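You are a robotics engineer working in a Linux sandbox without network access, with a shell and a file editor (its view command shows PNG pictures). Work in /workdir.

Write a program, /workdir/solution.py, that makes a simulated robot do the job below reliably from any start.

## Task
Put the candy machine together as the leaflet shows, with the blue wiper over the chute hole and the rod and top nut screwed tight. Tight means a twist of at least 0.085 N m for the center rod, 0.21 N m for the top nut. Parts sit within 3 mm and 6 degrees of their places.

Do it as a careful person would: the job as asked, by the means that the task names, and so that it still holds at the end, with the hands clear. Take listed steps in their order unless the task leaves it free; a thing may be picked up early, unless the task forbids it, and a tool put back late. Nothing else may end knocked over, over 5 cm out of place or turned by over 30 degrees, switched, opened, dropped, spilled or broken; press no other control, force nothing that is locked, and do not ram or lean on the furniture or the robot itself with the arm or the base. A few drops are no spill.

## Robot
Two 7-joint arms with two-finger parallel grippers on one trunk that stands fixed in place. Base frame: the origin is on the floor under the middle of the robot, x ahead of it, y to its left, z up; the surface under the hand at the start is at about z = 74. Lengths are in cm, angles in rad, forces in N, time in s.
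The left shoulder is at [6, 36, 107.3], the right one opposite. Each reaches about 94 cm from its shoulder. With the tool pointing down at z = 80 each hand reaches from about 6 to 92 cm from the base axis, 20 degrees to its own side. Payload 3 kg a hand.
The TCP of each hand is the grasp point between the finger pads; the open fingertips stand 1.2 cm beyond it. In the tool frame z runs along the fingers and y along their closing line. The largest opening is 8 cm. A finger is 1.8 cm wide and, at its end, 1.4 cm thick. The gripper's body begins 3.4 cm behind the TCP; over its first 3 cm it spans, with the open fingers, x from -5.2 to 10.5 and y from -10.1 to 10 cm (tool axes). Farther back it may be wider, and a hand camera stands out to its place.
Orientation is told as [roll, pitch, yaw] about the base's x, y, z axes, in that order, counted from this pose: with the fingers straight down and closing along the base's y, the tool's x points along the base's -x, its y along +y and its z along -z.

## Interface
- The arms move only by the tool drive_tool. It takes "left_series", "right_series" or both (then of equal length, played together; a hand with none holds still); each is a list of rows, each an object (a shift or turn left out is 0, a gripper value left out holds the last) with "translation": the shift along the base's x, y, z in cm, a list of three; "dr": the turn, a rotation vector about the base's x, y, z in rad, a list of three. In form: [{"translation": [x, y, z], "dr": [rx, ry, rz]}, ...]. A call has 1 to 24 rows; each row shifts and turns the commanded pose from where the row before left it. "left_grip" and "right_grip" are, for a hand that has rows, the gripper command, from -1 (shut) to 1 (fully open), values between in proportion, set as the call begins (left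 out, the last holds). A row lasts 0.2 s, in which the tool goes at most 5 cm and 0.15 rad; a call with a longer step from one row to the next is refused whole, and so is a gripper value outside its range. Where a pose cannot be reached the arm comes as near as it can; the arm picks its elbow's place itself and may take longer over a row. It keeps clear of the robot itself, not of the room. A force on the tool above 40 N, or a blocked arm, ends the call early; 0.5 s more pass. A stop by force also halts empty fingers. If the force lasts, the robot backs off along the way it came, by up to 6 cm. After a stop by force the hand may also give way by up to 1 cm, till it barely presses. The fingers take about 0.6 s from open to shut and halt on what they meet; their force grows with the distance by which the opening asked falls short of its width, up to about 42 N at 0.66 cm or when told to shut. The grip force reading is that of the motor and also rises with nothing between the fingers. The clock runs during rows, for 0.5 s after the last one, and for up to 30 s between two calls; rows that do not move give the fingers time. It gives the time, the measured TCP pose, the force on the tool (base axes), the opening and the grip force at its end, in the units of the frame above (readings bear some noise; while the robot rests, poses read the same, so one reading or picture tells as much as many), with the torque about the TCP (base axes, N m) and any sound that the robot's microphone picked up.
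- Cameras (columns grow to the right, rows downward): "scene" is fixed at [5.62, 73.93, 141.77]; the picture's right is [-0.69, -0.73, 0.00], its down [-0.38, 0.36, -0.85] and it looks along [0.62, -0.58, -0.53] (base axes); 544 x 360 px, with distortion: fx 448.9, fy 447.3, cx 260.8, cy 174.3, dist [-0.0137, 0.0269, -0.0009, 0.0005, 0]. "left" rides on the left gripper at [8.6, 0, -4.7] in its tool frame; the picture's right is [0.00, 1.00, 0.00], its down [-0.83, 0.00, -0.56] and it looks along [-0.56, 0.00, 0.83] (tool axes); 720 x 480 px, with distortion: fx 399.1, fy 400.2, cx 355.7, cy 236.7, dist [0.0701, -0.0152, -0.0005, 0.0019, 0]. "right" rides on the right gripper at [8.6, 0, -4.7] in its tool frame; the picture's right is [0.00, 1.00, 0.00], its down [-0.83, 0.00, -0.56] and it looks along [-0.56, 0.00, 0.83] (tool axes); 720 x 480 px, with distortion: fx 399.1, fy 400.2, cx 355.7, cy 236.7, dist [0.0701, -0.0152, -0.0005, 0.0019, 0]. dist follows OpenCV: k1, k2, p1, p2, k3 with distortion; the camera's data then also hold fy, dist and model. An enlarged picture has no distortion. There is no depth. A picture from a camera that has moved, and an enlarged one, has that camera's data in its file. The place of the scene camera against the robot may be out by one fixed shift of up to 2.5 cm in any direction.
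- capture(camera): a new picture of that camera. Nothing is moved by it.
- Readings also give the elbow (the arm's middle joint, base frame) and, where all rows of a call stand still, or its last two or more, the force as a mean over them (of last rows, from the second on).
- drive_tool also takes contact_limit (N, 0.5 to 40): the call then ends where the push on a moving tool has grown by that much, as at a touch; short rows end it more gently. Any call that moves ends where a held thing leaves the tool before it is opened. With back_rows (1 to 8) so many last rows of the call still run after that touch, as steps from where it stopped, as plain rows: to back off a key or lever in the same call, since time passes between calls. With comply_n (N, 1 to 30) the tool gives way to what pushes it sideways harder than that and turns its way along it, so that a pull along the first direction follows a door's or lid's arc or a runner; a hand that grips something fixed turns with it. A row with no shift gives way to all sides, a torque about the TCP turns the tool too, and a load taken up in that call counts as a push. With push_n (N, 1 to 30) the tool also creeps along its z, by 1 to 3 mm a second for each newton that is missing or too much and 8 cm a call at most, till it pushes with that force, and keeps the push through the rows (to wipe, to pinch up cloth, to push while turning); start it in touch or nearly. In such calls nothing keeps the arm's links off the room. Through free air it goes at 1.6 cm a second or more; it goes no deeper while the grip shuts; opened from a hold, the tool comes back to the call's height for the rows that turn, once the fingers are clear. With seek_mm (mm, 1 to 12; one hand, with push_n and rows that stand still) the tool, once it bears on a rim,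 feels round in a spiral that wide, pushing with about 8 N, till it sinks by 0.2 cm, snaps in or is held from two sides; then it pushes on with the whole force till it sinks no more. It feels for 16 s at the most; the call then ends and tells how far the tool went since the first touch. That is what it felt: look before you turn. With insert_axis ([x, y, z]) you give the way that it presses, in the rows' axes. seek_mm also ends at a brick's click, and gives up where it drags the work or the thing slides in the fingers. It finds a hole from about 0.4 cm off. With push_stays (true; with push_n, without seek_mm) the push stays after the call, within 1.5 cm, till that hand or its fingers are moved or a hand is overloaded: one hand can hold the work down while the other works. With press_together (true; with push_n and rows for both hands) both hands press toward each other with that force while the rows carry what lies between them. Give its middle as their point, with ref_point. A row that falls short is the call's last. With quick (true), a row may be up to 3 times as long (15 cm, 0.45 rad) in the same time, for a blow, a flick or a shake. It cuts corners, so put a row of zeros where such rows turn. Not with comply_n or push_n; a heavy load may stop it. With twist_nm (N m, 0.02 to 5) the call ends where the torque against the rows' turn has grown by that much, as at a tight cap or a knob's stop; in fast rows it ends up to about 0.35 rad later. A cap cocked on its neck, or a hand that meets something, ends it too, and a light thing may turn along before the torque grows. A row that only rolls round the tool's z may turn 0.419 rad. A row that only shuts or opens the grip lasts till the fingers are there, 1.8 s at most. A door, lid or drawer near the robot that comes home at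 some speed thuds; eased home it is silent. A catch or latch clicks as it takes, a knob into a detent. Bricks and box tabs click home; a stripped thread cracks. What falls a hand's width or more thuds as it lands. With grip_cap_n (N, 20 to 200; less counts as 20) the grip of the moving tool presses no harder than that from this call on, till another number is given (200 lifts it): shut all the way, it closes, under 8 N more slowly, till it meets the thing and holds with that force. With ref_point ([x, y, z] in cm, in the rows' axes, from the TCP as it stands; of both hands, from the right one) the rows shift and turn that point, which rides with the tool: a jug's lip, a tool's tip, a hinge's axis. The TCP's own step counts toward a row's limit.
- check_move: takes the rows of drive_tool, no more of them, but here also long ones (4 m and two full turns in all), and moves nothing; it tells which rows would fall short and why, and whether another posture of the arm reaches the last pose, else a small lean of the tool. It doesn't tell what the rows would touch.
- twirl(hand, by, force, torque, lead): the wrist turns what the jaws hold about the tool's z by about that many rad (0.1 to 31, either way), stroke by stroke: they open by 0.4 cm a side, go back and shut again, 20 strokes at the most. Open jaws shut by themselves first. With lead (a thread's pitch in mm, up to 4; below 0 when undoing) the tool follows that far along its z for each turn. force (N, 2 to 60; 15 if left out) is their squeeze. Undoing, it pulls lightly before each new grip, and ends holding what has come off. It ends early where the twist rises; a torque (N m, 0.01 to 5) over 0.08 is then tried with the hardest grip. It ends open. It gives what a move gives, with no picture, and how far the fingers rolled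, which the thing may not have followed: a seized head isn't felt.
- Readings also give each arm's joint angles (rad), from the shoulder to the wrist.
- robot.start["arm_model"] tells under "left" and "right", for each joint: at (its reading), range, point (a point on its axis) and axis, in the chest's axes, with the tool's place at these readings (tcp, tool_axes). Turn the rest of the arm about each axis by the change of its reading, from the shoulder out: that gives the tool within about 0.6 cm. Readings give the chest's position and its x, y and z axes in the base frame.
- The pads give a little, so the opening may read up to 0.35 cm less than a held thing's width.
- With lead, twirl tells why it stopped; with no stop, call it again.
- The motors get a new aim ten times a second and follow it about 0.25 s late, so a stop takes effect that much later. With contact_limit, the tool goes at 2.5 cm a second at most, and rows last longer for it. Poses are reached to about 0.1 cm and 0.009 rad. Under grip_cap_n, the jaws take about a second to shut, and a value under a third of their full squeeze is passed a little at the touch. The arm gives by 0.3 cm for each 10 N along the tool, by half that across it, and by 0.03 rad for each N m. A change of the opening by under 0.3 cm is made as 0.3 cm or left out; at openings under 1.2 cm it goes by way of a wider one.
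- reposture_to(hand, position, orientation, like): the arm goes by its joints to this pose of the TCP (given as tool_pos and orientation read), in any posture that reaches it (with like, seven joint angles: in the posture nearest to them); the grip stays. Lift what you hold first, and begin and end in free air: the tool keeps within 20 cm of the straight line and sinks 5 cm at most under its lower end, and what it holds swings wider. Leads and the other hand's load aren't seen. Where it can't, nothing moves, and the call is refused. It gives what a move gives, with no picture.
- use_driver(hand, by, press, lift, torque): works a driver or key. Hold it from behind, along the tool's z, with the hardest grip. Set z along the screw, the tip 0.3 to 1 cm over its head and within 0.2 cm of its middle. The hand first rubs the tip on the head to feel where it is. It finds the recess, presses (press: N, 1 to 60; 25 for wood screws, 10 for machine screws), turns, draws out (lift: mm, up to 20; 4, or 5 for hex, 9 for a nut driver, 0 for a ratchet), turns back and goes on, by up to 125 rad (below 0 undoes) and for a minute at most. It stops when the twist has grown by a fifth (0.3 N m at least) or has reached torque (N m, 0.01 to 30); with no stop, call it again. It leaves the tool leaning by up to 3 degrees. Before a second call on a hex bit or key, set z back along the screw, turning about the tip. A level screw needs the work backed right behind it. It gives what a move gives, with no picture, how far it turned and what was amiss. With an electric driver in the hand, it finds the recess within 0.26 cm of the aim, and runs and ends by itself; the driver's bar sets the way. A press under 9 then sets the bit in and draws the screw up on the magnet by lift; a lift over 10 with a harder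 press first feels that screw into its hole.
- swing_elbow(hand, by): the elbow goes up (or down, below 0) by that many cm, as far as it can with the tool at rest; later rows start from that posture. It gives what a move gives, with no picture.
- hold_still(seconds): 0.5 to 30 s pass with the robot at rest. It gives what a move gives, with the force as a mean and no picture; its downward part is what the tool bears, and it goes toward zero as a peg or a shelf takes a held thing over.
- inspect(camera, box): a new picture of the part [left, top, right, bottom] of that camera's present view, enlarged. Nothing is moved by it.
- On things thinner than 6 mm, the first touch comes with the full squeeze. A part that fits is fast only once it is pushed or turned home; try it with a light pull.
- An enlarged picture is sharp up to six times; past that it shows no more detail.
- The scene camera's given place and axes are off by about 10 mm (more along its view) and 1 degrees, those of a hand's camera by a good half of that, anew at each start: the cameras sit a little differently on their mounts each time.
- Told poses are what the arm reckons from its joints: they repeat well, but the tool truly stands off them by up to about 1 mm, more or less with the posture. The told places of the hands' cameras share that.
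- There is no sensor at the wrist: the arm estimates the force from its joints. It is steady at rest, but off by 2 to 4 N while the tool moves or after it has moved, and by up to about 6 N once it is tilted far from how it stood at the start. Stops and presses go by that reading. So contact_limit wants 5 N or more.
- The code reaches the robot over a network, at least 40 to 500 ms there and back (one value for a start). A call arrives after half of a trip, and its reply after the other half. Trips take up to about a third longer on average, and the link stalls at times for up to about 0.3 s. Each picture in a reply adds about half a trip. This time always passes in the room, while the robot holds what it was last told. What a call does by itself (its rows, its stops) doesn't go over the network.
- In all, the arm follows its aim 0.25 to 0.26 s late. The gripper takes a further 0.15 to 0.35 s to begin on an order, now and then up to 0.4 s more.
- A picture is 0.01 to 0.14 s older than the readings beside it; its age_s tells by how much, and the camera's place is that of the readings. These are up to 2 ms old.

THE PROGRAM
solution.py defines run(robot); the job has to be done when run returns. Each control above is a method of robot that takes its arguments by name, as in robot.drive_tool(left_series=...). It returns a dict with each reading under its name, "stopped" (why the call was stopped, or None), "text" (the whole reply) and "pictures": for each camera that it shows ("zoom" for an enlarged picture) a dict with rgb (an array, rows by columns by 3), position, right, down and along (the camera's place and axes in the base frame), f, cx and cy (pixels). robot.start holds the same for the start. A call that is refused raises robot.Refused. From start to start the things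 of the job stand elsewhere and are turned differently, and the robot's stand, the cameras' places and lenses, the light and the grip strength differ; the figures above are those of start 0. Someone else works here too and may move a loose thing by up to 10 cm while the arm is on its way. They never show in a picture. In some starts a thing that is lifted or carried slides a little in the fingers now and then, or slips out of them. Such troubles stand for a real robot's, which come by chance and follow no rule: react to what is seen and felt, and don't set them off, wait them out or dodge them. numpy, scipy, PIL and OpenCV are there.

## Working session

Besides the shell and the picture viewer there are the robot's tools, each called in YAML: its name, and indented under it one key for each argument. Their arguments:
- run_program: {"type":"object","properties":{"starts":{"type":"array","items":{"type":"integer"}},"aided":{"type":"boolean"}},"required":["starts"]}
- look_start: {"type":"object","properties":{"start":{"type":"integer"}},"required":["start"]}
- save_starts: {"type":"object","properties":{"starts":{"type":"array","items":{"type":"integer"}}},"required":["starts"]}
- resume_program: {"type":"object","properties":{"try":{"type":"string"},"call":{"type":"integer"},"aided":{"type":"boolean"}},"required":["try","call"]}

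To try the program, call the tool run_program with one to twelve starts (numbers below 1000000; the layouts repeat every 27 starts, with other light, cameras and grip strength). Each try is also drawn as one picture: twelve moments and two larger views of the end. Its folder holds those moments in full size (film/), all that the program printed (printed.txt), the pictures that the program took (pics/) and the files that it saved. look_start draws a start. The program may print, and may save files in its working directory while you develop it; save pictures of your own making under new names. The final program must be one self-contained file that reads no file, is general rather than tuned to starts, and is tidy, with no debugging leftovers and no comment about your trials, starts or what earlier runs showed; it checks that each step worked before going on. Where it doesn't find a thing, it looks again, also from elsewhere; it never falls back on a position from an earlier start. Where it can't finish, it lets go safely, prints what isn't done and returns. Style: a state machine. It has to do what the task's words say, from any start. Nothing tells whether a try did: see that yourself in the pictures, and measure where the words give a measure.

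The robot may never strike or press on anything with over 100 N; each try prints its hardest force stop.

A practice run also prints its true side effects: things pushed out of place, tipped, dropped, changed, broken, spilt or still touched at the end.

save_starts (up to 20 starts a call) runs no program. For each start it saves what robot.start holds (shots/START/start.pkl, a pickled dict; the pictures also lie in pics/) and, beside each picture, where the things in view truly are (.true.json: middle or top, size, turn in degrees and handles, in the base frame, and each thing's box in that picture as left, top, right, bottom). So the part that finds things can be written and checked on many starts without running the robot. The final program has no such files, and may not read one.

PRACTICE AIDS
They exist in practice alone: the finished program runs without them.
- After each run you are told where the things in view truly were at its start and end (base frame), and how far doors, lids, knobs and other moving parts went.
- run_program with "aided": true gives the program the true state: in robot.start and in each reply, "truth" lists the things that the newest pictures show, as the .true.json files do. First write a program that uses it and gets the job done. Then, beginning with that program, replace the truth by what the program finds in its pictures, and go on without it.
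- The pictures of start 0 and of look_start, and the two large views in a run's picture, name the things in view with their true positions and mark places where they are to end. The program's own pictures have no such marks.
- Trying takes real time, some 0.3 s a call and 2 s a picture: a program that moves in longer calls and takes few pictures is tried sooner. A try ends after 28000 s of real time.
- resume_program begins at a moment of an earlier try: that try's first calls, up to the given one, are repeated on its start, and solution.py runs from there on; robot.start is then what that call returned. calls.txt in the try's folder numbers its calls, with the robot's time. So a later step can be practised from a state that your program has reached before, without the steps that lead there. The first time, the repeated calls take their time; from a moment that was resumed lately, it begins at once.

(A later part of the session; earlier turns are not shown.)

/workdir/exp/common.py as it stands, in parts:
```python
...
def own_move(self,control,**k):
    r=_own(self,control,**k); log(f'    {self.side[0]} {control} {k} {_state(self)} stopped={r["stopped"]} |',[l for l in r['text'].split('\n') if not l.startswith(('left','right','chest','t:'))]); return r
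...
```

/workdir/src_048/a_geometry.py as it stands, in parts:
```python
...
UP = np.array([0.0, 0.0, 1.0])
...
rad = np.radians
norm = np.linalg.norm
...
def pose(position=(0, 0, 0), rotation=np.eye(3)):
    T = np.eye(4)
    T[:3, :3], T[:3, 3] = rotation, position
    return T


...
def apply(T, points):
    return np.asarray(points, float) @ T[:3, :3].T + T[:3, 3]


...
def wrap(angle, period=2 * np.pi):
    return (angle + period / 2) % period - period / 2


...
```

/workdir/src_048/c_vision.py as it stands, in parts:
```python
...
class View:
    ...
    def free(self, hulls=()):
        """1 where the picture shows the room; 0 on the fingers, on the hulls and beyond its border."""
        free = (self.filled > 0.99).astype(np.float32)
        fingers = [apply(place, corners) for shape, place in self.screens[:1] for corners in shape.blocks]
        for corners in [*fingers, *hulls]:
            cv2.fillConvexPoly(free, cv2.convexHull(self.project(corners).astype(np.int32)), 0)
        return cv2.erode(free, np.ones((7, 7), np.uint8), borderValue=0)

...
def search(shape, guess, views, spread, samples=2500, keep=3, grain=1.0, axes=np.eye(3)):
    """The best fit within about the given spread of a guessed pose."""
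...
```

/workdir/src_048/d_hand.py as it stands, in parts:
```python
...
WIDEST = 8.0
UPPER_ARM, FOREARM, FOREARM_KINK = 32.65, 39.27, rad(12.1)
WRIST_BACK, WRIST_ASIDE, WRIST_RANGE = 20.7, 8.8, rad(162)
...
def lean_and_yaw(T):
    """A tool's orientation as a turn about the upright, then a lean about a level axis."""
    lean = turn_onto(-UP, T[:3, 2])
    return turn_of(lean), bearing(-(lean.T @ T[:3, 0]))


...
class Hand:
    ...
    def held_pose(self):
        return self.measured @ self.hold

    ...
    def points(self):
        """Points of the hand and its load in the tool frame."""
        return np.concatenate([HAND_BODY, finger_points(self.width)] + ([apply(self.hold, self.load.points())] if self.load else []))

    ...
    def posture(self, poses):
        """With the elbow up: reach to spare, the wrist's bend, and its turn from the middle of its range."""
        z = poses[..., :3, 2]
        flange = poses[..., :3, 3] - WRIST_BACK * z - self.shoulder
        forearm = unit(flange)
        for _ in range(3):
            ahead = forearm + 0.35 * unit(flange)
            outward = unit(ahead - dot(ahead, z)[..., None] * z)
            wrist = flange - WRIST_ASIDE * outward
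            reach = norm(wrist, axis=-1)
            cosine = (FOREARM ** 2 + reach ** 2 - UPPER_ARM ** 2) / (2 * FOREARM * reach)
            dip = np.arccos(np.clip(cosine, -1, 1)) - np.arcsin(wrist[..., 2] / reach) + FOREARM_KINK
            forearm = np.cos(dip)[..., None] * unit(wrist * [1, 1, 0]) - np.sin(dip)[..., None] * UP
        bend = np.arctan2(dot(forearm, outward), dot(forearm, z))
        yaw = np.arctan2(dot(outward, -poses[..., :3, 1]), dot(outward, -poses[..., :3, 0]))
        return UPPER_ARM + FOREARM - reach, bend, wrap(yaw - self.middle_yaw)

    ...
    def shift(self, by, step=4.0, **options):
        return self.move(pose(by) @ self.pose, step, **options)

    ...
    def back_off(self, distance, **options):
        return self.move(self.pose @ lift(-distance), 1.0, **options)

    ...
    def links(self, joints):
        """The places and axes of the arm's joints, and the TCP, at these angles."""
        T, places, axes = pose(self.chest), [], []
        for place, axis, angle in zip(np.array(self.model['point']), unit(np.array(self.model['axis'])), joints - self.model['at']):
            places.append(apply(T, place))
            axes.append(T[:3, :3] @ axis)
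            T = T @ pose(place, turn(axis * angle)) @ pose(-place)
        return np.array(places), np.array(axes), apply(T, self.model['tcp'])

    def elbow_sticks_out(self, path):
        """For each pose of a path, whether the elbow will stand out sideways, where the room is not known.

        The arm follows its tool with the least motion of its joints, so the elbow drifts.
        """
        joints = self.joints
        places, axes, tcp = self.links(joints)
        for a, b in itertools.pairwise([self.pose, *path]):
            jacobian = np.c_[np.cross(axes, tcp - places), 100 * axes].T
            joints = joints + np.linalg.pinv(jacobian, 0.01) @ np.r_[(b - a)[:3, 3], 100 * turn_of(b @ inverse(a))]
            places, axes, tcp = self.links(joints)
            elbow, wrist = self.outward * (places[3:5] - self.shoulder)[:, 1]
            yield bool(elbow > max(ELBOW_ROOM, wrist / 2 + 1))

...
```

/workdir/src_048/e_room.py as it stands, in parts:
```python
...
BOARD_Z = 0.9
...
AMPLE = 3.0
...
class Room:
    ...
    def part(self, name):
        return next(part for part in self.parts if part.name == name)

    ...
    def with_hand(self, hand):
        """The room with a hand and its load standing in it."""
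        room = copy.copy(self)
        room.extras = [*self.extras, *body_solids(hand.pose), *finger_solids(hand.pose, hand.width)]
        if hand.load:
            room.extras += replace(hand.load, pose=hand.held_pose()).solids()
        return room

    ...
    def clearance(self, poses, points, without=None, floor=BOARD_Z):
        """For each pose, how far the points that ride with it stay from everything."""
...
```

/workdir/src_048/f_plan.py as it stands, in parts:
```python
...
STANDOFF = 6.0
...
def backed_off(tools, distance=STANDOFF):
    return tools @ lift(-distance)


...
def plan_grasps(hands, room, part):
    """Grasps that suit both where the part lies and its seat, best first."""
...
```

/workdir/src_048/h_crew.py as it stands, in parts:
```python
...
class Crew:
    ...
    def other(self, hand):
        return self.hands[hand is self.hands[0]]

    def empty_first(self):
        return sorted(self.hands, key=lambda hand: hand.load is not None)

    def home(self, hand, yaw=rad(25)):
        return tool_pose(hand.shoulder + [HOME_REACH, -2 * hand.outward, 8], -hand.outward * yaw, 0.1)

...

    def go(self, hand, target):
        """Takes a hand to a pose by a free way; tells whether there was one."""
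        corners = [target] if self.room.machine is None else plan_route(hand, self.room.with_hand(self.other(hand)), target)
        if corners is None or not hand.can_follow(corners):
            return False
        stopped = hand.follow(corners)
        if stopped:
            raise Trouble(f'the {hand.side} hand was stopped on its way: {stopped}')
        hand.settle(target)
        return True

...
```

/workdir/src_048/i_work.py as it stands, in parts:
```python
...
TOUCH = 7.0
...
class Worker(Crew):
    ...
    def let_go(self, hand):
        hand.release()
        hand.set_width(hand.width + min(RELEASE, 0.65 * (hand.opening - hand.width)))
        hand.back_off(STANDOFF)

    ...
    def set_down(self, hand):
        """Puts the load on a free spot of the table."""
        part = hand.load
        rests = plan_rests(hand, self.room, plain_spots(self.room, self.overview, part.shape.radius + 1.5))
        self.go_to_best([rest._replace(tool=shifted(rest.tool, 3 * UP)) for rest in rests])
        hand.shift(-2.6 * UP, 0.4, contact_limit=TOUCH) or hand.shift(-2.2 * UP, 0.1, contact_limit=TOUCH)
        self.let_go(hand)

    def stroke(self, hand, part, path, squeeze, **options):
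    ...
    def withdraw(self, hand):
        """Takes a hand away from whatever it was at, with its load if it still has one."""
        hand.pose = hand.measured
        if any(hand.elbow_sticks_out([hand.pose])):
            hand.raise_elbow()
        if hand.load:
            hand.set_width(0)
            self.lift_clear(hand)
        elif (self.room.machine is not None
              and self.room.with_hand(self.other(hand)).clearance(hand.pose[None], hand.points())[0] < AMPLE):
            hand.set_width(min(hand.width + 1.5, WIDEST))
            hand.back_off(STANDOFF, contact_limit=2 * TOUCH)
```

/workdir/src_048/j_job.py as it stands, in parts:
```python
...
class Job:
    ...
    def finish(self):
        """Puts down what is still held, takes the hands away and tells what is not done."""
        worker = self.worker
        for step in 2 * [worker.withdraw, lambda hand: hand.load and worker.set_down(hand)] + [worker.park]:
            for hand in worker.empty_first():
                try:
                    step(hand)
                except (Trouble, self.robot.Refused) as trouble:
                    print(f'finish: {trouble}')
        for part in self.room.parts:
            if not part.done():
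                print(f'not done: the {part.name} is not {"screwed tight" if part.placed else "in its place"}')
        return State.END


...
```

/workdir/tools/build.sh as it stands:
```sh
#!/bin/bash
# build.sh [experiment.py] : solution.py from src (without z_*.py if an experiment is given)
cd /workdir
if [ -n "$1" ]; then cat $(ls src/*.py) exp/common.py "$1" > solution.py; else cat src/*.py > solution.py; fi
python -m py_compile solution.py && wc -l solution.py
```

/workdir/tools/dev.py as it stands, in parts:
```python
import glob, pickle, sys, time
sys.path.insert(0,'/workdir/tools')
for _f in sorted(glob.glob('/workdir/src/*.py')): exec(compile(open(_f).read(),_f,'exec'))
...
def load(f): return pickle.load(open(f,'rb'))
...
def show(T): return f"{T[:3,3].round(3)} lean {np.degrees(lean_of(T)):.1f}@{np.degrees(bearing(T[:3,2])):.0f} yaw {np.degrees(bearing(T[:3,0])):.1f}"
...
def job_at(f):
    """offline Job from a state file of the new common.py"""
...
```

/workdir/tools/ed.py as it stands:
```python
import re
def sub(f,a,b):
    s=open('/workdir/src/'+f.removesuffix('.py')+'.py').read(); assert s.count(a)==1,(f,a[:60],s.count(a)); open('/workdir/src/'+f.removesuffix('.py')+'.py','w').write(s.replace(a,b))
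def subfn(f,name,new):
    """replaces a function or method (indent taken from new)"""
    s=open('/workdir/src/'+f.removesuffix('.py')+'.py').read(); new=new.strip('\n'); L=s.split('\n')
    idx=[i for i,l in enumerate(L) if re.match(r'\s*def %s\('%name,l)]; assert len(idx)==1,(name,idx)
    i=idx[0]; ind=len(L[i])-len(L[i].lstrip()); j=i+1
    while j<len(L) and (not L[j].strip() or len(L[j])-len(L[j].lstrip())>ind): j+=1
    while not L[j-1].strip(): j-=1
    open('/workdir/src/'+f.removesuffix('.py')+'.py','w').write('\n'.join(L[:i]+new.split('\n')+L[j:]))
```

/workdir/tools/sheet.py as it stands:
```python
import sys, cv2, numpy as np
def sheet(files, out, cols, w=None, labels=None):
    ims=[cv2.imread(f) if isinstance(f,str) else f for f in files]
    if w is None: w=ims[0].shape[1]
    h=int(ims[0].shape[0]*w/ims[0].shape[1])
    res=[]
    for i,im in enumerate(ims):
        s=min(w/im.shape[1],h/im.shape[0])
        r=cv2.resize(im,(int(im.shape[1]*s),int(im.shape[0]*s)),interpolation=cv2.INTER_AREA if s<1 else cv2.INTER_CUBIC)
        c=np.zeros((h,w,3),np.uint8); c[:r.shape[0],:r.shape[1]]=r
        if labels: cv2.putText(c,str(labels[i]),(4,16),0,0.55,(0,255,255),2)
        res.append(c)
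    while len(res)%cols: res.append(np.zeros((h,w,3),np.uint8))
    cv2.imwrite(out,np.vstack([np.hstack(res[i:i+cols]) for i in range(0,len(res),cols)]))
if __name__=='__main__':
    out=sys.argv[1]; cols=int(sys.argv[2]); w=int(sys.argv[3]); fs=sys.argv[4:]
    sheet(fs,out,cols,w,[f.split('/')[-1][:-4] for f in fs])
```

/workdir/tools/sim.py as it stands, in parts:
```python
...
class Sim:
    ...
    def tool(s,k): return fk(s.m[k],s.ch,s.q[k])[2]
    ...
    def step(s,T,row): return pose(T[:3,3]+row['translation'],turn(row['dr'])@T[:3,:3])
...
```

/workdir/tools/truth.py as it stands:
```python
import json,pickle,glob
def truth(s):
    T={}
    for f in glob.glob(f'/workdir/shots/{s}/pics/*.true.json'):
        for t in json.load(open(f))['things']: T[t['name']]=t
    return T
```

```bash
cd /workdir && sed -n 102,160p runs/048_start1000/log.txt | cut -c1-220; tools/py - <<'E'
from dev import *
for f in ('s0138_pick_gear','s0179_pick_gear'):
    job=job_at(f'/workdir/runs/048_start1000/{f}.state')
    w=job.worker; h=w.hands[1]
    print(show(job.part.pose))
    g=plan_grasps(w.hands,job.room,job.part)
    for o in g[:12]:
        T=backed_off(o.tool); ly=lean_and_yaw(T)
        print(o.hand.side,round(o.cost,2),T[:3,3].round(1),np.degrees(norm(ly[0])).round(),np.degrees(ly[1]).round(),'z',T[:3,2].round(2),'reach',round(UPPER_ARM+FOREARM-o.hand.posture(T)[0],1),np.round(o.hand.posture(T),2),'at',np.round(o.hand.posture(o.tool),2))
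    for p in job.room.parts: print(p.name,show(p.pose))
for j4 in (2.65,2.8,2.9,3.0,3.037):
    q=np.array(h.model['at']); q[3]=j4; P=h.links(q)[0]; print(j4,norm(P[4]-P[0]))
E
```

```text
== CHOOSE  call 138 t=216
== PICK gear call 138 t=216
 > pick gear
 > reach_round gear
    r drive1 right_grip=0.0 c139 t=222 at [ 29.61 -72.31  92.8 ] w=4.02 g=0 F=[ 0.7 -1.7  0.8] M=[ 0.34  0.02 -0.05] e=5 off [-0.04 -0.01  0.  ]  
    r go False [ 35.3 -40.6  82. ] lean 45 yaw 119 off 33.96 swing 2 j=[-0.6 -0.1 -0.4  2.6 -0.2  0.7 -0.9]
    r drive14  c142 t=226 at [ 38.25 -40.56  82.44] w=4.02 g=0 F=[ 1.  -0.2  0.7] M=[ 0.22  0.07 -0.12] e=0 off [-0.05  0.04 -0.03]  
    r go True [ 38.3 -40.6  82.5] lean 38 yaw 56 off 0.07 swing 5 j=[-0.3  0.1  0.4  2.8 -1.   0.8  0. ]
  refine gear v[26] s=0.87 [ 38.138 -44.858  74.655] lean 15.4@130 yaw 0.6 d [-0.022  0.003 -0.088] r [-0.  -0.  -0.1] (0.4s)
  search gear v[26] s=0.87 [ 38.14  -44.858  74.649] lean 15.4@130 yaw 0.6 d [-0.02   0.003 -0.094] r [-0.  -0.  -0.1] (1.2s)
    r drive10 contact_limit=7.0 c145 t=232 at [ 37.74 -43.31  78.82] w=4.02 g=0 F=[-4.4 -0.4  2.3] M=[ 0.3  -0.47  0.23] e=3 off [-0.04  0.02 -0.02]  
    r drive3 contact_limit=7.0 c146 t=233 at [ 37.67 -43.77  78.23] w=4.02 g=0 F=[-2.6 -0.3  0.8] M=[ 0.24 -0.31  0.29] e=3 off [-0.07 -0.01 -0.05]  
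    r drive3 contact_limit=7.0 c147 t=234 at [ 37.73 -44.05  77.93] w=4.02 g=0 F=[-1.6 -0.7  1.1] M=[ 0.24 -0.25  0.11] e=3 off [ 0.02 -0.04  0.01]  
    r drive3 contact_limit=7.0 c148 t=236 at [ 37.57 -44.21  77.64] w=4.02 g=0 F=[-0.6 -2.   1. ] M=[ 0.46 -0.17  0.11] e=3 off [-0.04 -0.02 -0.  ]  
    r drive1 right_grip=-1.0 grip_cap_n=40 c149 t=237 at [ 37.57 -44.21  77.64] w=2.15 g=31 F=[-0.9 -1.9  0.6] M=[ 0.46 -0.21  0.12] e=3 off [-0.04 -0.02  0.  ]  
 > lift_clear
    r drive5 contact_limit=15 c150 t=238 at [ 37.61 -44.23  79.13] w=2.22 g=0 F=[-2.5 -0.3  0.3] M=[ 0.02 -0.38  0.09] e=3 off [ 0.   -0.04 -0.01]  
!! TROUBLE the gear slipped out of the fingers
== RECOVER gear call 151 t=239
 > withdraw
 > withdraw
    r drive1 right_grip=-0.625 c152 t=240 at [ 37.68 -44.12  79.34] w=1.48 g=0 F=[-2.5  1.2  0.2] M=[-0.13 -0.32  0.15] e=3 off [-0.01 -0.02 -0.05]  
    r drive6 contact_limit=14.0 c153 t=243 at [ 38.3  -40.48  84.05] w=1.48 g=0 F=[-2.6  0.8 -1.1] M=[-0.03 -0.37  0.16] e=-0 off [-0.05 -0.01 -0.07]  
== LOCATE gear call 153 t=243
 > find_machine
 > measure_machine
    r drive11  c155 t=246 at [ 49.27 -40.79 111.61] w=1.48 g=0 F=[-1.4  0.5 -0.1] M=[-0.04 -0.06 -0.1 ] e=-2 off [-0.01 -0.04 -0.01]  
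    r go True [ 49.3 -40.7 111.6] lean 4 yaw -0 off 0.05 swing 2 j=[-0.2 -0.3  0.1  2.3  0.   1.3 -0.1]
  search machine v[28] s=0.65 [ 63.142 -41.496  74.013] lean 0.2@-66 yaw 134.5 d [ 0.007  0.067 -0.062] r [0.2 0.1 0.4] (2.3s)
    r drive14  c161 t=255 at [ 62.33 -43.56  96.9 ] w=1.48 g=0 F=[-1.5  1.  -1.7] M=[-0.08 -0.15  0.02] e=2 off [-0.03 -0.01 -0.08]  
    r go True [ 62.4 -43.6  97. ] lean 4 yaw 90 off 0.08 swing 1 j=[-0.2  0.2  0.1  2.1 -0.1  0.8 -1.6]
  refine machine v[28, 29] s=0.59 [ 63.089 -41.545  74.055] lean 0.2@33 yaw 134.2 d [-0.054 -0.049  0.042] r [-0.1  0.1 -0.4] (1.1s)
== FIND gear call 163 t=256
 > find_again gear
    r drive8  c165 t=260 at [ 38.68 -50.02 103.47] w=1.48 g=0 F=[ 1.6 -0.6  0.4] M=[ 0.17  0.01 -0.1 ] e=-3 off [-0.05 -0.03 -0.06]  
    r go True [ 38.7 -50.  103.5] lean 14 yaw 90 off 0.08 swing 1 j=[-0.3 -0.6 -0.   2.8 -0.3  0.9 -1.7]
    r drive20  c169 t=266 at [ 33.78 -41.15 103.46] w=1.48 g=0 F=[0.9 0.4 1.7] M=[-0.01 -0.03 -0.07] e=-11 off [-0.06  0.02 -0.07]  
    r go True [ 33.8 -41.2 103.5] lean 14 yaw -45 off 0.09 swing 13 j=[-0.6 -0.7  0.3  2.8  0.3  1.3  0.3]
 > find_part gear
 > find_near gear
    r drive4  c173 t=271 at [ 34.08 -41.71  94.13] w=1.48 g=0 F=[-2.   0.1  0.7] M=[ 0.   -0.43 -0.02] e=-10 off [-0.   -0.04 -0.02]  
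    r go True [ 34.1 -41.7  94.1] lean 4 yaw -45 off 0.04 swing 14 j=[-0.6 -0.6  0.5  3.   0.4  0.9  0.3]
    r drive14  c177 t=276 at [ 34.91 -48.62  94.11] w=1.48 g=0 F=[-2.   3.7  0.9] M=[-0.34 -0.15  0.05] e=-5 off [-0.03 -0.01 -0.04]  
    r go True [ 34.9 -48.6  94.1] lean 4 yaw 45 off 0.05 swing 3 j=[-0.5 -0.5  0.1  2.9 -0.   0.7 -1.2]
  recognise gear v[32, 33] s=0.83 [ 38.177 -44.64   74.72 ] lean 14.6@131 yaw 4.3  (82.8s)
== CHOOSE gear call 179 t=277
== PICK gear call 179 t=277
 > pick gear
 > reach_round gear
    r drive1 right_grip=0.0 c180 t=308 at [ 34.9  -48.63  94.11] w=4.02 g=0 F=[-2.   3.6  0.9] M=[-0.32 -0.17  0.04] e=-5 off [-0.04 -0.02 -0.04]  
    r drive14  c182 t=313 at [ 35.16 -40.67  81.96] w=4.02 g=0 F=[-0.4 -0.8  1.7] M=[ 0.3  -0.03 -0.02] e=-30 off [-0.05 -0.03 -0.04]  
    r swing_elbow {'by': 20} c183 t=314 at [ 35.17 -40.69  81.97] w=4.02 g=0 F=[-1.8 -1.   1.8] M=[ 0.28 -0.13  0.12] e=-30 stopped=None | []
    r drive1  c184 t=315 at [ 35.22 -40.58  81.97] w=4.02 g=0 F=[-1.8 -2.   2.9] M=[ 0.41 -0.09  0.12] e=-30 off [ 0.01  0.06 -0.03]  
    r go True [ 35.2 -40.6  82. ] lean 44 yaw 123 off 0.07 swing 51 j=[-1.4 -1.   2.3  2.8  2.4  0.  -3.5]
  refine gear v[34] s=0.90 [ 38.174 -44.627  74.646] lean 14.7@130 yaw 4.3 d [-0.003  0.013 -0.074] r [-0.4  0.1 -0.1] (0.3s)
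  search gear v[34] s=0.90 [ 38.175 -44.628  74.641] lean 14.8@130 yaw 4.3 d [-0.002  0.012 -0.079] r [-0.4  0.1 -0.1] (1.3s)
    r drive10 contact_limit=7.0 c187 t=321 at [ 37.11 -43.16  78.71] w=4.02 g=0 F=[-1.5 -0.2 -0.9] M=[ 0.07 -0.35  0.11] e=-32 off [ 0.05  0.02 -0.02]  
    r drive3 contact_limit=7.0 c188 t=322 at [ 37.36 -43.58  78.22] w=4.02 g=0 F=[-1.8  0.   2.4] M=[ 0.27 -0.1   0.08] e=-32 off [ 0.06  0.01 -0.  ]  
    r drive3 contact_limit=7.0 c189 t=323 at [ 37.49 -43.82  77.92] w=4.02 g=0 F=[-2.1  1.2  0.4] M=[ 0.17 -0.25 -0.01] e=-32 off [0.02 0.02 0.02]  
[ 38.16  -44.861  74.743] lean 15.4@130 yaw 0.7
right 1.97 [ 35.3 -40.6  82. ] 45.0 119.0 z [ 0.38 -0.6  -0.7 ] reach 20.8 [51.14  0.69 -0.25] at [46.44  0.74 -0.41]
right 2.0 [ 38.3 -40.6  82.5] 38.0 56.0 z [-0.11 -0.6  -0.79] reach 29.0 [42.94  0.76 -0.58] at [42.19  0.66 -0.67]
right 2.06 [ 39.7 -43.1  83.3] 23.0 -3.0 z [-0.35 -0.18 -0.92] reach 32.9 [38.99  0.74 -0.93] at [40.    0.57 -0.97]
right 2.15 [ 33.8 -43.2  82.2] 41.0 -177.0 z [ 0.64 -0.17 -0.75] reach 21.9 [49.99  0.52 -0.46] at [45.05  0.64 -0.47]
right 2.7 [ 37.7 -41.3  83. ] 29.0 57.0 z [-0.02 -0.48 -0.87] reach 25.6 [46.34  0.54 -0.49] at [44.32  0.45 -0.62]
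right 2.83 [ 39.7 -43.1  83.3] 23.0 177.0 z [-0.35 -0.18 -0.92] reach 32.9 [38.99  0.74  2.21] at [40.    0.57  2.17]
right 2.91 [ 35.7 -41.3  82.6] 35.0 119.0 z [ 0.32 -0.48 -0.82] reach 20.4 [51.51  0.42  0.06] at [46.27  0.49 -0.17]
right 3.11 [ 37.7 -41.3  83. ] 29.0 -123.0 z [-0.02 -0.48 -0.87] reach 25.6 [46.34  0.54  2.65] at [44.32  0.45  2.52]
right 3.25 [ 40.2 -43.2  83.1] 27.0 176.0 z [-0.43 -0.17 -0.89] reach 35.4 [36.56  0.85  2.22] at [38.15  0.68  2.19]
right 3.58 [ 40.7 -43.2  82.8] 32.0 -5.0 z [-0.5  -0.16 -0.85] reach 37.8 [34.14  0.96 -0.91] at [36.25  0.79 -0.94]
right 3.61 [ 38.7 -46.5  83.2] 25.0 -59.0 z [-0.17  0.38 -0.91] reach 32.8 [39.15  0.75 -1.14] at [40.05  0.58 -1.09]
right 3.63 [ 38.2 -45.7  83.5] 15.0 -60.0 z [-0.09  0.24 -0.97] reach 28.7 [43.23  0.54 -1.24] at [43.06  0.35 -1.17]
gear [ 38.16  -44.861  74.743] lean 15.4@130 yaw 0.7
wheel [ 46.971 -53.465  74.974] lean 0.1@-152 yaw 3.2
wiper [ 27.725 -62.111  74.993] lean 0.0@35 yaw -131.3
rod [ 35.433 -67.892  74.948] lean 0.1@-106 yaw 1.7
globe [87.075 -8.525 74.954] lean 1.7@-41 yaw -0.1
lid [ 69.443 -18.82   75.038] lean 0.6@153 yaw -8.1
nut [ 33.52  -71.739  75.019] lean 0.2@137 yaw 1.3
dish [ 81.853 -26.884  75.03 ] lean 0.2@-69 yaw -0.7
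[ 38.177 -44.64   74.72 ] lean 14.6@131 yaw 4.3
right 1.97 [ 35.2 -40.6  82. ] 44.0 123.0 z [ 0.41 -0.57 -0.71] reach 20.4 [51.54  0.66 -0.22] at [46.53  0.72 -0.39]
right 1.99 [ 38.2 -40.4  82.5] 38.0 60.0 z [-0.08 -0.61 -0.79] reach 28.5 [43.46  0.74 -0.54] at [42.52  0.65 -0.64]
right 2.04 [ 39.8 -42.8  83.2] 24.0 0.0 z [-0.35 -0.2  -0.92] reach 33.0 [38.88  0.75 -0.89] at [39.9   0.58 -0.93]
right 2.3 [ 33.8 -43.3  82.3] 40.0 -173.0 z [ 0.64 -0.13 -0.76] reach 22.3 [49.66  0.49 -0.59] at [44.76  0.62 -0.53]
right 2.79 [ 37.7 -41.2  83. ] 29.0 61.0 z [ 0.   -0.48 -0.88] reach 25.2 [46.68  0.52 -0.44] at [44.51  0.43 -0.57]
right 2.82 [ 39.8 -42.8  83.2] 24.0 -180.0 z [-0.35 -0.2  -0.92] reach 33.0 [38.88  0.75  2.26] at [39.9   0.58  2.21]
right 3.25 [ 38.4 -45.5  83.5] 16.0 -56.0 z [-0.12  0.24 -0.96] reach 29.4 [42.51  0.57 -1.21] at [42.59  0.38 -1.15]
right 3.26 [ 40.2 -42.9  83. ] 28.0 180.0 z [-0.43 -0.2  -0.88] reach 35.5 [36.46  0.86  2.26] at [38.06  0.69  2.23]
right 3.28 [ 37.7 -41.2  83. ] 29.0 -119.0 z [ 0.   -0.48 -0.88] reach 25.2 [46.68  0.52  2.71] at [44.51  0.43  2.57]
right 3.29 [ 35.6 -41.3  82.7] 34.0 123.0 z [ 0.34 -0.45 -0.82] reach 20.2 [51.75  0.38  0.12] at [46.23  0.46 -0.12]
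right 3.55 [ 38.7 -45.9  83.3] 21.0 124.0 z [-0.17  0.31 -0.94] reach 31.5 [40.43  0.68  1.98] at [41.06  0.5   2.03]
right 3.58 [ 40.7 -42.9  82.8] 33.0 -1.0 z [-0.51 -0.19 -0.84] reach 37.9 [34.04  0.96 -0.88] at [36.16  0.8  -0.9 ]
gear [ 38.177 -44.64   74.72 ] lean 14.6@131 yaw 4.3
wheel [ 46.971 -53.465  74.974] lean 0.1@-152 yaw 3.2
wiper [ 27.725 -62.111  74.993] lean 0.0@35 yaw -131.3
rod [ 35.433 -67.892  74.948] lean 0.1@-106 yaw 1.7
globe [87.075 -8.525 74.954] lean 1.7@-41 yaw -0.1
lid [ 69.443 -18.82   75.038] lean 0.6@153 yaw -8.1
nut [ 33.52  -71.739  75.019] lean 0.2@137 yaw 1.3
dish [ 81.853 -26.884  75.03 ] lean 0.2@-69 yaw -0.7
2.65 33.686047176652984
2.8 28.94091150547106
2.9 25.71358640646495
3.0 22.45584844281779
3.037 21.24752104888346
```

```bash
cd /workdir && python - <<'E'
import glob,re,numpy as np
rows=[]
for f in sorted(glob.glob('runs/0[34]*/log.txt')):
    if '048_start1000' in f: continue
    st=''
    for l in open(f):
        if l.startswith('=='): st=l.strip()
        m=re.search(r'(\w) go (\w+) \[(.*?)\] lean (\S+) yaw (\S+) off \S+ swing (\S+) j=\[(.*?)\]',l)
        if m: rows.append((f,st,m[1],m[2],np.array(m[3].split(),float),float(m[4]),float(m[6]),np.array(m[7].split(),float)))
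J=np.array([r[7] for r in rows]); S=np.array([r[6] for r in rows]); print(len(rows))
np.set_printoptions(linewidth=200,suppress=True)
for p in (0,0.1,1,50,99,99.9,100): print(p,np.percentile(J,p,axis=0).round(2),np.percentile(S,p))
seen=set()
for r in rows:
    if (abs(r[7][2])>1.1 or abs(r[7][4])>1.9 or r[6]>35 or r[7][3]>=3.0) and (r[0],r[1]) not in seen: seen.add((r[0],r[1])); print(*r)
print('false')
seen=set()
for r in rows:
    if r[3]=='False' and (r[0],r[1]) not in seen: seen.add((r[0],r[1])); print(*r)
E
```

```text
4694
0 [-0.7 -0.7 -1.2  0.8 -2.4  0.1 -3.3] 0.0
0.1 [-0.43 -0.4  -0.9   0.8  -1.31  0.3  -3.23] 0.0
1 [-0.3 -0.3 -0.6  1.  -0.7  0.5 -3.1] 0.0
50 [ 0.2  0.4  0.   1.7 -0.   1.3 -0.4] 2.0
99 [0.8 1.  0.5 2.5 0.6 1.5 1.7] 19.0
99.9 [1.13 1.1  0.6  2.73 1.9  1.73 1.8 ] 25.921000000002095
100 [1.5 1.1 0.6 3.  2.6 2.  2. ] 40.0
runs/031_start5017/log.txt == PASS_OVER nut call 539 t=843 r True [ 56.    0.4 104.2] 104.0 2.0 [ 0.2  0.4  0.1  2.2  2.   1.6 -2.5]
runs/031_start5024/log.txt == FINISH dish call 767 t=1322 l True [ 59.   34.  115.3] 6.0 5.0 [ 1.3 -0.1 -1.2  1.9 -0.1  1.4 -0.3]
runs/031_start82/log.txt == SURVEY  call 36 t=31 r True [ 19.6 -59.7  95.8] 4.0 12.0 [-0.7 -0.7 -0.4  3.  -0.3  0.9 -0.3]
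runs/031_start86/log.txt == PICK dish call 808 t=1358 l True [56.4  3.2 82. ] 38.0 2.0 [ 0.7  0.5 -0.2  2.  -2.1  0.1  1.9]
runs/032_start210/log.txt == PASS_OVER gear call 325 t=541 l True [ 55.8   0.2 103.9] 122.0 1.0 [ 0.4  0.5 -0.1  2.2  2.2  1.9 -2.1]
runs/032_start211/log.txt == PASS_OVER gear call 224 t=318 l True [ 55.9   0.3 103.8] 125.0 5.0 [ 0.2  0.6  0.1  2.2  2.1  2.  -2.2]
runs/034_start301/log.txt == FIT dish call 787 t=1465 l True [55.6 10.7 84.2] 57.0 7.0 [ 0.4  0.4  0.1  2.3 -2.4  0.7 -0.4]
runs/034_start328/log.txt == FIT dish call 760 t=1383 l True [55.7  9.7 84.2] 56.0 3.0 [ 0.6  0.4 -0.1  2.3 -2.3  0.6 -0.4]
runs/039_start210/log.txt == PASS_OVER wiper call 635 t=1064 r True [ 55.4   0.1 103.7] 123.0 3.0 [ 0.6  0.4 -0.2  2.3  2.6  1.9 -1.9]
runs/048_start1018/log.txt == FIT dish call 643 t=1433 l True [55.6 10.1 84.2] 57.0 2.0 [ 0.9  0.4 -0.3  2.3 -2.3  0.6 -0.3]
runs/048_start1020/log.txt == FIT dish call 793 t=1330 l True [61.9  8.9 84. ] 30.0 40.0 [ 1.5  0.8 -0.9  2.1  0.5  0.3  0.9]
false
runs/030_start82/log.txt  l False [ 55.9 -30.7  96.5] 16.0 1.0 [ 0.4 -0.  -0.4  1.9 -0.1  1.4 -0.4]
runs/031_start82/log.txt == PICK gear call 136 t=190 r False [ 35.3 -40.7  81.8] 45.0 5.0 [-0.3 -0.1 -0.7  2.6 -0.2  0.7 -0.3]
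runs/032_start201/log.txt == FIND globe call 716 t=1291 l False [ 50.5 -17.8 104.9] 4.0 0.0 [ 0.1 -0.  -0.   1.9 -0.   1.4 -0.4]
runs/032_start201/log.txt == FIND globe call 876 t=1760 l False [ 50.3 -17.5 104.9] 4.0 0.0 [ 0.2 -0.  -0.1  1.9 -0.   1.4 -0.4]
runs/032_start201/log.txt == FIND globe call 1033 t=2226 l False [ 49.1  55.1 104.9] 4.0 1.0 [ 0.   0.1 -0.2  2.2 -0.1  0.7 -2.8]
runs/032_start201/log.txt == FIND globe call 1199 t=2742 l False [ 49.1  55.1 104.9] 4.0 1.0 [-0.   0.1 -0.2  2.2 -0.1  0.7 -2.8]
runs/032_start201/log.txt == FIND globe call 1365 t=3261 l False [ 49.1  55.1 104.9] 4.0 0.0 [-0.1  0.1 -0.2  2.2 -0.1  0.7 -2.8]
runs/032_start201/log.txt == FIND globe call 1531 t=3785 l False [ 49.1  55.1 104.9] 4.0 0.0 [-0.1  0.1 -0.1  2.2 -0.1  0.7 -2.8]
runs/032_start203/log.txt == FIND gear call 223 t=289 l False [44.6 62.2 92.4] 6.0 0.0 [-0.4  0.1 -0.   2.3  0.1  0.8  1.1]
runs/032_start203/log.txt == FIND gear call 333 t=574 l False [44.6 62.2 92.4] 6.0 2.0 [-0.2  0.1 -0.2  2.3  0.1  0.8  1.1]
runs/032_start203/log.txt == FIND gear call 537 t=1086 l False [72.8 11.7 95. ] 14.0 2.0 [ 0.  -0.1 -0.6  2.6  0.1  0.5 -0.6]
runs/032_start204/log.txt == FIND gear call 485 t=1031 l False [48.2 51.2 93.7] 4.0 0.0 [-0.1 -0.   0.1  1.9 -0.   1.4 -0.4]
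runs/032_start204/log.txt == FIND gear call 635 t=1420 l False [44.8 55.6 92.5] 6.0 1.0 [-0.1  0.1 -0.2  2.4  0.1  0.7  1.2]
runs/032_start208/log.txt == FIND globe call 554 t=1205 l False [ 66.4  52.  105.7] 4.0 7.0 [-0.  -0.3 -0.5  2.5 -0.1  0.8 -0.4]
runs/032_start208/log.txt == FIND globe call 747 t=1844 l False [ 66.4  52.  105.7] 4.0 8.0 [ 0.  -0.3 -0.5  2.5 -0.1  0.8 -0.4]
runs/032_start208/log.txt == FIND globe call 933 t=2464 l False [ 66.4  52.  105.7] 4.0 10.0 [ 0.1 -0.3 -0.6  2.5 -0.2  0.9 -0.4]
runs/032_start208/log.txt == FIND globe call 1119 t=3085 l False [ 66.4  52.  105.7] 4.0 12.0 [ 0.2 -0.3 -0.7  2.5 -0.2  0.9 -0.3]
runs/032_start208/log.txt == FIND globe call 1309 t=3702 l False [ 66.4  52.  105.7] 4.0 15.0 [ 0.3 -0.4 -0.8  2.5 -0.3  0.9 -0.3]
runs/032_start208/log.txt == FIND globe call 1507 t=4307 l False [ 66.7  52.  105.7] 4.0 18.0 [ 0.4 -0.4 -0.9  2.4 -0.4  0.9 -0.3]
runs/037_start203/log.txt == FIND gear call 224 t=290 l False [44.6 62.2 92.4] 6.0 0.0 [-0.4  0.1 -0.   2.3  0.1  0.8  1.1]
runs/045_start208/log.txt == FIND globe call 555 t=1207 l False [ 66.7  51.8 105.7] 4.0 7.0 [-0.  -0.3 -0.5  2.5 -0.1  0.8 -0.4]
```

```bash
cd /workdir && python - <<'E'
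import sys; sys.path.insert(0,'/workdir/tools')
from ed import *
sub('d_hand',"UPPER_ARM, FOREARM, FOREARM_KINK = 32.65, 39.27, rad(12.1)","UPPER_ARM, FOREARM, FOREARM_KINK, FOLDED = 32.65, 39.27, rad(12.1), 22.5")
sub('d_hand',"return UPPER_ARM + FOREARM - reach, bend, wrap(yaw - self.middle_yaw)","return np.minimum(UPPER_ARM + FOREARM - reach, reach - FOLDED), bend, wrap(yaw - self.middle_yaw)")
sub('d_hand','''"""The places and axes of the arm's joints, and the TCP, at these angles."""''','''"""The places and axes of the arm's joints, and the tool's pose, at these angles."""''')
sub('d_hand',"return np.array(places), np.array(axes), apply(T, self.model['tcp'])","return np.array(places), np.array(axes), T @ pose(self.model['tcp'], np.transpose(self.model['tool_axes']))")
sub('d_hand',"""        places, axes, tcp = self.links(joints)
        for a, b""","""        places, axes, tool = self.links(joints)
        for a, b""")
sub('d_hand',"np.cross(axes, tcp - places)","np.cross(axes, tool[:3, 3] - places)")
sub('d_hand',"            places, axes, tcp = self.links(joints)","            places, axes, tool = self.links(joints)")
sub('h_crew','''    def go(self, hand, target):''','''    def untangle(self, hand):
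        """An arm that has wound itself up is raised, and goes back to its first posture if the joints' way there is free."""
        start, side = self.robot.start, hand.side
        hand.shift((self.home(hand) - hand.pose)[2, 3] * UP, 2.0)
        way = np.array([hand.links(joints)[2] for joints in np.linspace(hand.joints, start[side + '_joint angles'], 60)])
        if self.room.with_hand(self.other(hand)).clearance(way, hand.points()).min() >= AMPLE:
            hand.own_move('reposture_to', like=start[side + '_joint angles'], position=start[side + '_tool_pos'],
                          orientation=start[side + '_orientation'])

    def go(self, hand, target):''')
sub('i_work','''        hand.shift(-2.6 * UP, 0.4, contact_limit=TOUCH) or hand.shift(-2.2 * UP, 0.1, contact_limit=TOUCH)
        self.let_go(hand)
''','''        self.unload(hand)

    def unload(self, hand):
        """Lowers the load till it touches something, and lets go."""
        gap = apply(hand.held_pose(), hand.load.points())[:, 2].min() - self.room.table - BOARD_Z
        hand.shift(min(0.4 - gap, 0) * UP, 0.4, contact_limit=TOUCH) or hand.shift(-2.2 * UP, 0.1, contact_limit=TOUCH)
        self.let_go(hand)
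''')
sub('i_work','''            hand.back_off(STANDOFF, contact_limit=2 * TOUCH)
''','''            hand.back_off(STANDOFF, contact_limit=2 * TOUCH)
        if self.room.machine is not None and abs(hand.joints[2]) > 1.4:
            self.untangle(hand)
''')
sub('j_job',"""        for step in 2 * [worker.withdraw, lambda hand: hand.load and worker.set_down(hand)] + [worker.park]:
            for hand in worker.empty_first():
                try:
                    step(hand)
""","""        for step in (worker.withdraw, worker.set_down, worker.withdraw, worker.set_down, worker.unload, worker.park):
            for hand in worker.empty_first():
                try:
                    if hand.load or step in (worker.withdraw, worker.park):
                        step(hand)
""")
E
cat tools/resume.sh; sed -n 120,200p exp/common.py; cat exp/one.py; tools/py - <<'E'
from dev import *
job=job_at('/workdir/runs/048_start1000/s0200_recover_gear.state')
w=job.worker; h=w.hands[1]
print(h.joints,h.measured,h.links(h.joints)[2])
print({k:v for k,v in job.robot.start.items() if k.startswith('right')})
E
```

```text
#!/bin/bash
# resume.sh exp/X.py runs/R/sNNNN_x.state ... : solution.py that goes on from that state (the one whose hand poses match)
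cd /workdir; tools/build.sh $1; shift
python - "$@" >> solution.py <<'PY'
import pickle,sys,os,zlib,base64,glob
A=[]
for f in sys.argv[1:]:
    d=os.path.dirname(f); S=pickle.load(open(f,'rb')); S['start']=pickle.load(open(d+'/start.state','rb'))
    def find(n):
        c=[d+f'/v{n:03d}.pkl']+sorted(glob.glob(f'runs/*_{d.split("_")[-1]}/v{n:03d}.pkl'))[::-1]
        return pickle.load(open(next(x for x in c if os.path.exists(x)),'rb'))
    S['views']={n:find(n) for n in S['views']}; A.append(S); print(d,'resume call',S['calls'],file=sys.stderr)
print("STATE='%s'"%base64.b64encode(zlib.compress(pickle.dumps(A))).decode())
PY
ls -la solution.py
    return x
_SKIP=('model','robot','worker','room','hands','parts','reply','shape','patch','lying','grip','thread','under','drums','stops','gate','name','turns')
def _objs(job): return [job,job.worker,job.room,*job.worker.hands,*job.room.parts]
def save_state(job,state):
    S=dict(state=state,calls=_calls[0],n=_n[0],objs=[{k:_plain(v,job) for k,v in vars(o).items() if k not in _SKIP} for o in _objs(job)],views=[v.n for v in job.worker.overview])
    pickle.dump(S,open(f's{_calls[0]:04d}_{state.lower()}_{job.part.name if job.part else ""}.state','wb'))
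def _statelog(name):
    fn=getattr(Job,name)
    def w(self):
        _room[0]=self.room; save_state(self,name.upper())
        log(f'== {name.upper()} {self.part.name if self.part else ""} call {_calls[0]} t={_now[0]:.0f}')
        try: return fn(self)
        except (Trouble,self.robot.Refused) as e: log('!! TROUBLE',e); raise
        except Exception: log(traceback.format_exc()); raise
    setattr(Job,name,w)
for _s in State:
    if _s is not State.END: _statelog(_s.name.lower())
def resume(robot):
    r=robot.hold_still(seconds=0.5)
    S=min(pickle.loads(zlib.decompress(base64.b64decode(STATE))),key=lambda S:sum(norm(o['measured'][:3,3]-r[o['side']+'_tool_pos']) for o in S['objs'][3:5]))
    robot.start=S['start']; job=Job(robot); _room[0]=job.room
    for o,d in zip(_objs(job),S['objs']): vars(o).update({k:_rich(v,job,S['views']) for k,v in d.items()})
    _calls[0]=S['calls']+1; _n[0]=S['n']
    for h in job.worker.hands: h.note(r)
    return job,State[S['state']]
def run(robot):
    robot=Counting(robot)
    if STATE is None:
        s=robot.start; pickle.dump({k:v for k,v in s.items() if k not in('pictures','truth')}|dict(pictures={c:{k:v for k,v in p.items() if k!='rgb'} for c,p in s['pictures'].items()}),open('start.state','wb'))
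        Job(robot).run()
    else:
        job,state=resume(robot); pickle.dump(robot.start,open('start.state','wb')); job.run(state)
    log('END t',_now[0],'calls',_calls[0])
_choose=Job.choose; _first=[None]
def choose(self):
    _first[0]=_first[0] or self.part
    if _first[0].done(): return State.FINISH
    return _choose(self)
Job.choose=choose
[-1.26  -1.129  2.225  2.845  2.197  0.195 -3.222] [[  0.375  -0.832   0.409  36.41 ]
 [ -0.612  -0.554  -0.564 -42.37 ]
 [  0.696  -0.039  -0.717  82.3  ]
 [  0.      0.      0.      1.   ]] [[  0.375  -0.831   0.41   36.453]
 [ -0.612  -0.555  -0.564 -42.339]
 [  0.696  -0.04   -0.717  82.339]
 [  0.      0.      0.      1.   ]]
{'right_tool_pos': [43.14, -47.24, 101.95], 'right_orientation': [0.0, 0.0, 0.0], 'right_force': [0.0, 0.0, 0.0], 'right_wrist_torque': [0.0, 0.0, 0.0], 'right_width': 8.0, 'right_grip_force': 0.0, 'right_joint angles': [-0.295, -0.424, 0.0, 2.651, 0.0, 0.916, -0.295], 'right_elbow': [0.69, -34.39, 139.49]}
```

```bash
cd /workdir && cat exp/full.py; tools/resume.sh exp/one.py runs/048_start1000/s0200_recover_gear.state
```

```text
2542 solution.py
-rw-r--r-- 1 agent agent 2470672 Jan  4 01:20 solution.pyruns/048_start1000 resume call 200
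```

```bash
cd /workdir && grep -n -E "TROUBLE|SEAT|== " runs/048_start1012/log.txt | sed -n 1,80p | cut -c1-200
```

```text
1:== PREPARE  call 0 t=0
18:== SURVEY  call 36 t=30
110:== CHOOSE  call 144 t=183
111:== PICK gear call 144 t=183
131:== FIT gear call 160 t=211
156:== CHECK gear call 180 t=248
164:  SEAT gear [ 0.054 -0.018  0.001]
165:== CHOOSE gear call 186 t=257
166:== PICK wheel call 186 t=257
186:== FIT wheel call 202 t=288
211:== CHECK wheel call 223 t=330
219:  SEAT wheel [0.015 0.005 0.021]
220:== CHOOSE wheel call 229 t=338
221:== PICK wiper call 229 t=338
241:== FIT wiper call 245 t=368
264:== CHECK wiper call 263 t=399
272:  SEAT wiper [ 0.01  -0.029  0.004]
273:== CHOOSE wiper call 269 t=408
274:== PICK rod call 269 t=408
294:== FIT rod call 285 t=432
318:!! TROUBLE the rod does not go down into its seat
319:== RECOVER rod call 305 t=480
325:== FIT rod call 307 t=483
349:!! TROUBLE the rod does not go down into its seat
350:== RECOVER rod call 327 t=526
356:== SET_DOWN rod call 329 t=529
365:== LOCATE rod call 335 t=545
378:== FIND rod call 349 t=563
395:== CHOOSE rod call 369 t=587
396:== PICK rod call 369 t=587
414:== FIT rod call 383 t=626
438:== CHECK rod call 402 t=657
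446:  SEAT rod [0.004 0.608 0.003]
447:== CHOOSE rod call 408 t=664
448:== SCREW rod call 408 t=664
572:== CHECK rod call 515 t=899
580:  SEAT rod [0.03  0.023 0.002]
581:== CHOOSE rod call 521 t=906
582:== PICK globe call 521 t=906
608:== FIT globe call 543 t=945
638:== CHECK globe call 568 t=990
646:  SEAT globe [ 0.087 -0.078  0.047]
647:== CHOOSE globe call 574 t=997
648:== PICK lid call 574 t=997
666:== FIT lid call 589 t=1021
689:== CHECK lid call 608 t=1054
697:  SEAT lid [0.045 0.013 0.001]
698:== CHOOSE lid call 614 t=1060
699:== PICK nut call 614 t=1060
719:== FIT nut call 630 t=1087
742:== CHECK nut call 648 t=1115
750:  SEAT nut [0.129 0.71  0.016]
751:== CHOOSE nut call 654 t=1122
752:== SCREW nut call 654 t=1122
861:== CHECK nut call 752 t=1350
869:  SEAT nut [0.022 0.037 0.002]
870:== CHOOSE nut call 758 t=1356
871:== PICK dish call 758 t=1356
891:== FIT dish call 774 t=1382
918:== CHECK dish call 796 t=1426
926:  SEAT dish [ 0.123 -0.009  0.002]
927:== CHOOSE dish call 802 t=1431
928:== FINISH dish call 802 t=1431
```

resume_program:
  try: "048_start1000"
  call: 200

```text
start 1000: the program ran to its end; ended at 415 s after 86 calls; force stops 0; side effects: none; picture: runs/049_start1000/film.png
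truly, at the start (base frame, cm): drive gear middle [37.9, -44.6, 76.0], turned -150.0 degrees; portion wheel middle [46.9, -53.5, 76.1], turned 93.0 degrees; wiper middle [26.7, -63.3, 75.8], turned -41.0 degrees; globe middle [87.2, -8.7, 80.5], turned 85.0 degrees; globe lid middle [69.4, -18.8, 75.7], turned -92.0 degrees; catch dish middle [81.9, -26.9, 75.9], turned -79.0 degrees; center rod middle [35.4, -67.9, 80.3], turned -50.0 degrees; top nut middle [33.5, -71.7, 76.0], turned 102.0 degrees; candy machine handle middle [58.3, -46.4, 78.1], turned to -720.0 degrees (shut -720.0, open 720.0); wheel board middle [40.7, -57.0, 75.1], turned -140.0 degrees; candy machine base middle [60.8, -39.3, 80.5], turned -135.0 degrees; candy machine leaflet middle [77.2, -55.5, 87.3], turned -133.0 degrees
truly, at the end (base frame, cm): drive gear middle [36.7, -43.1, 75.4], turned -144.0 degrees; portion wheel middle [40.4, -54.5, 76.1], turned 92.0 degrees; wiper middle [26.7, -63.3, 75.8], turned -41.0 degrees; globe middle [87.2, -8.7, 80.5], turned 85.0 degrees; globe lid middle [69.4, -18.8, 75.7], turned -92.0 degrees; catch dish middle [81.9, -26.9, 75.9], turned -79.0 degrees; center rod middle [35.4, -67.9, 80.3], turned -50.0 degrees; top nut middle [33.5, -71.7, 76.0], turned 102.0 degrees; wheel board middle [40.7, -57.0, 75.1], turned -140.0 degrees; candy machine base middle [60.8, -39.3, 80.5], turned -135.0 degrees
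truly, parts that move: candy machine handle turns from -720 (shut) to 720 (open) degrees: -720 at the start, -720 to -720 on the way, -720 at the end
recover: it found no way there; nothing moved
fit: no way leads to the next place
set_down: no way leads to the next place
fit: no way leads to the next place
set_down: no way leads to the next place
fit: no way leads to the next place
set_down: no way leads to the next place
fit: no way leads to the next place
set_down: no way leads to the next place
finish: no way leads to the next place
finish: no way leads to the next place
finish: no way leads the right hand home
not done: the gear is not in its place
not done: the wheel is not in its place
not done: the wiper is not in its place
not done: the rod is not in its place
not done: the globe is not in its place
not done: the lid is not in its place
not done: the nut is not in its place
not done: the dish is not in its place
```

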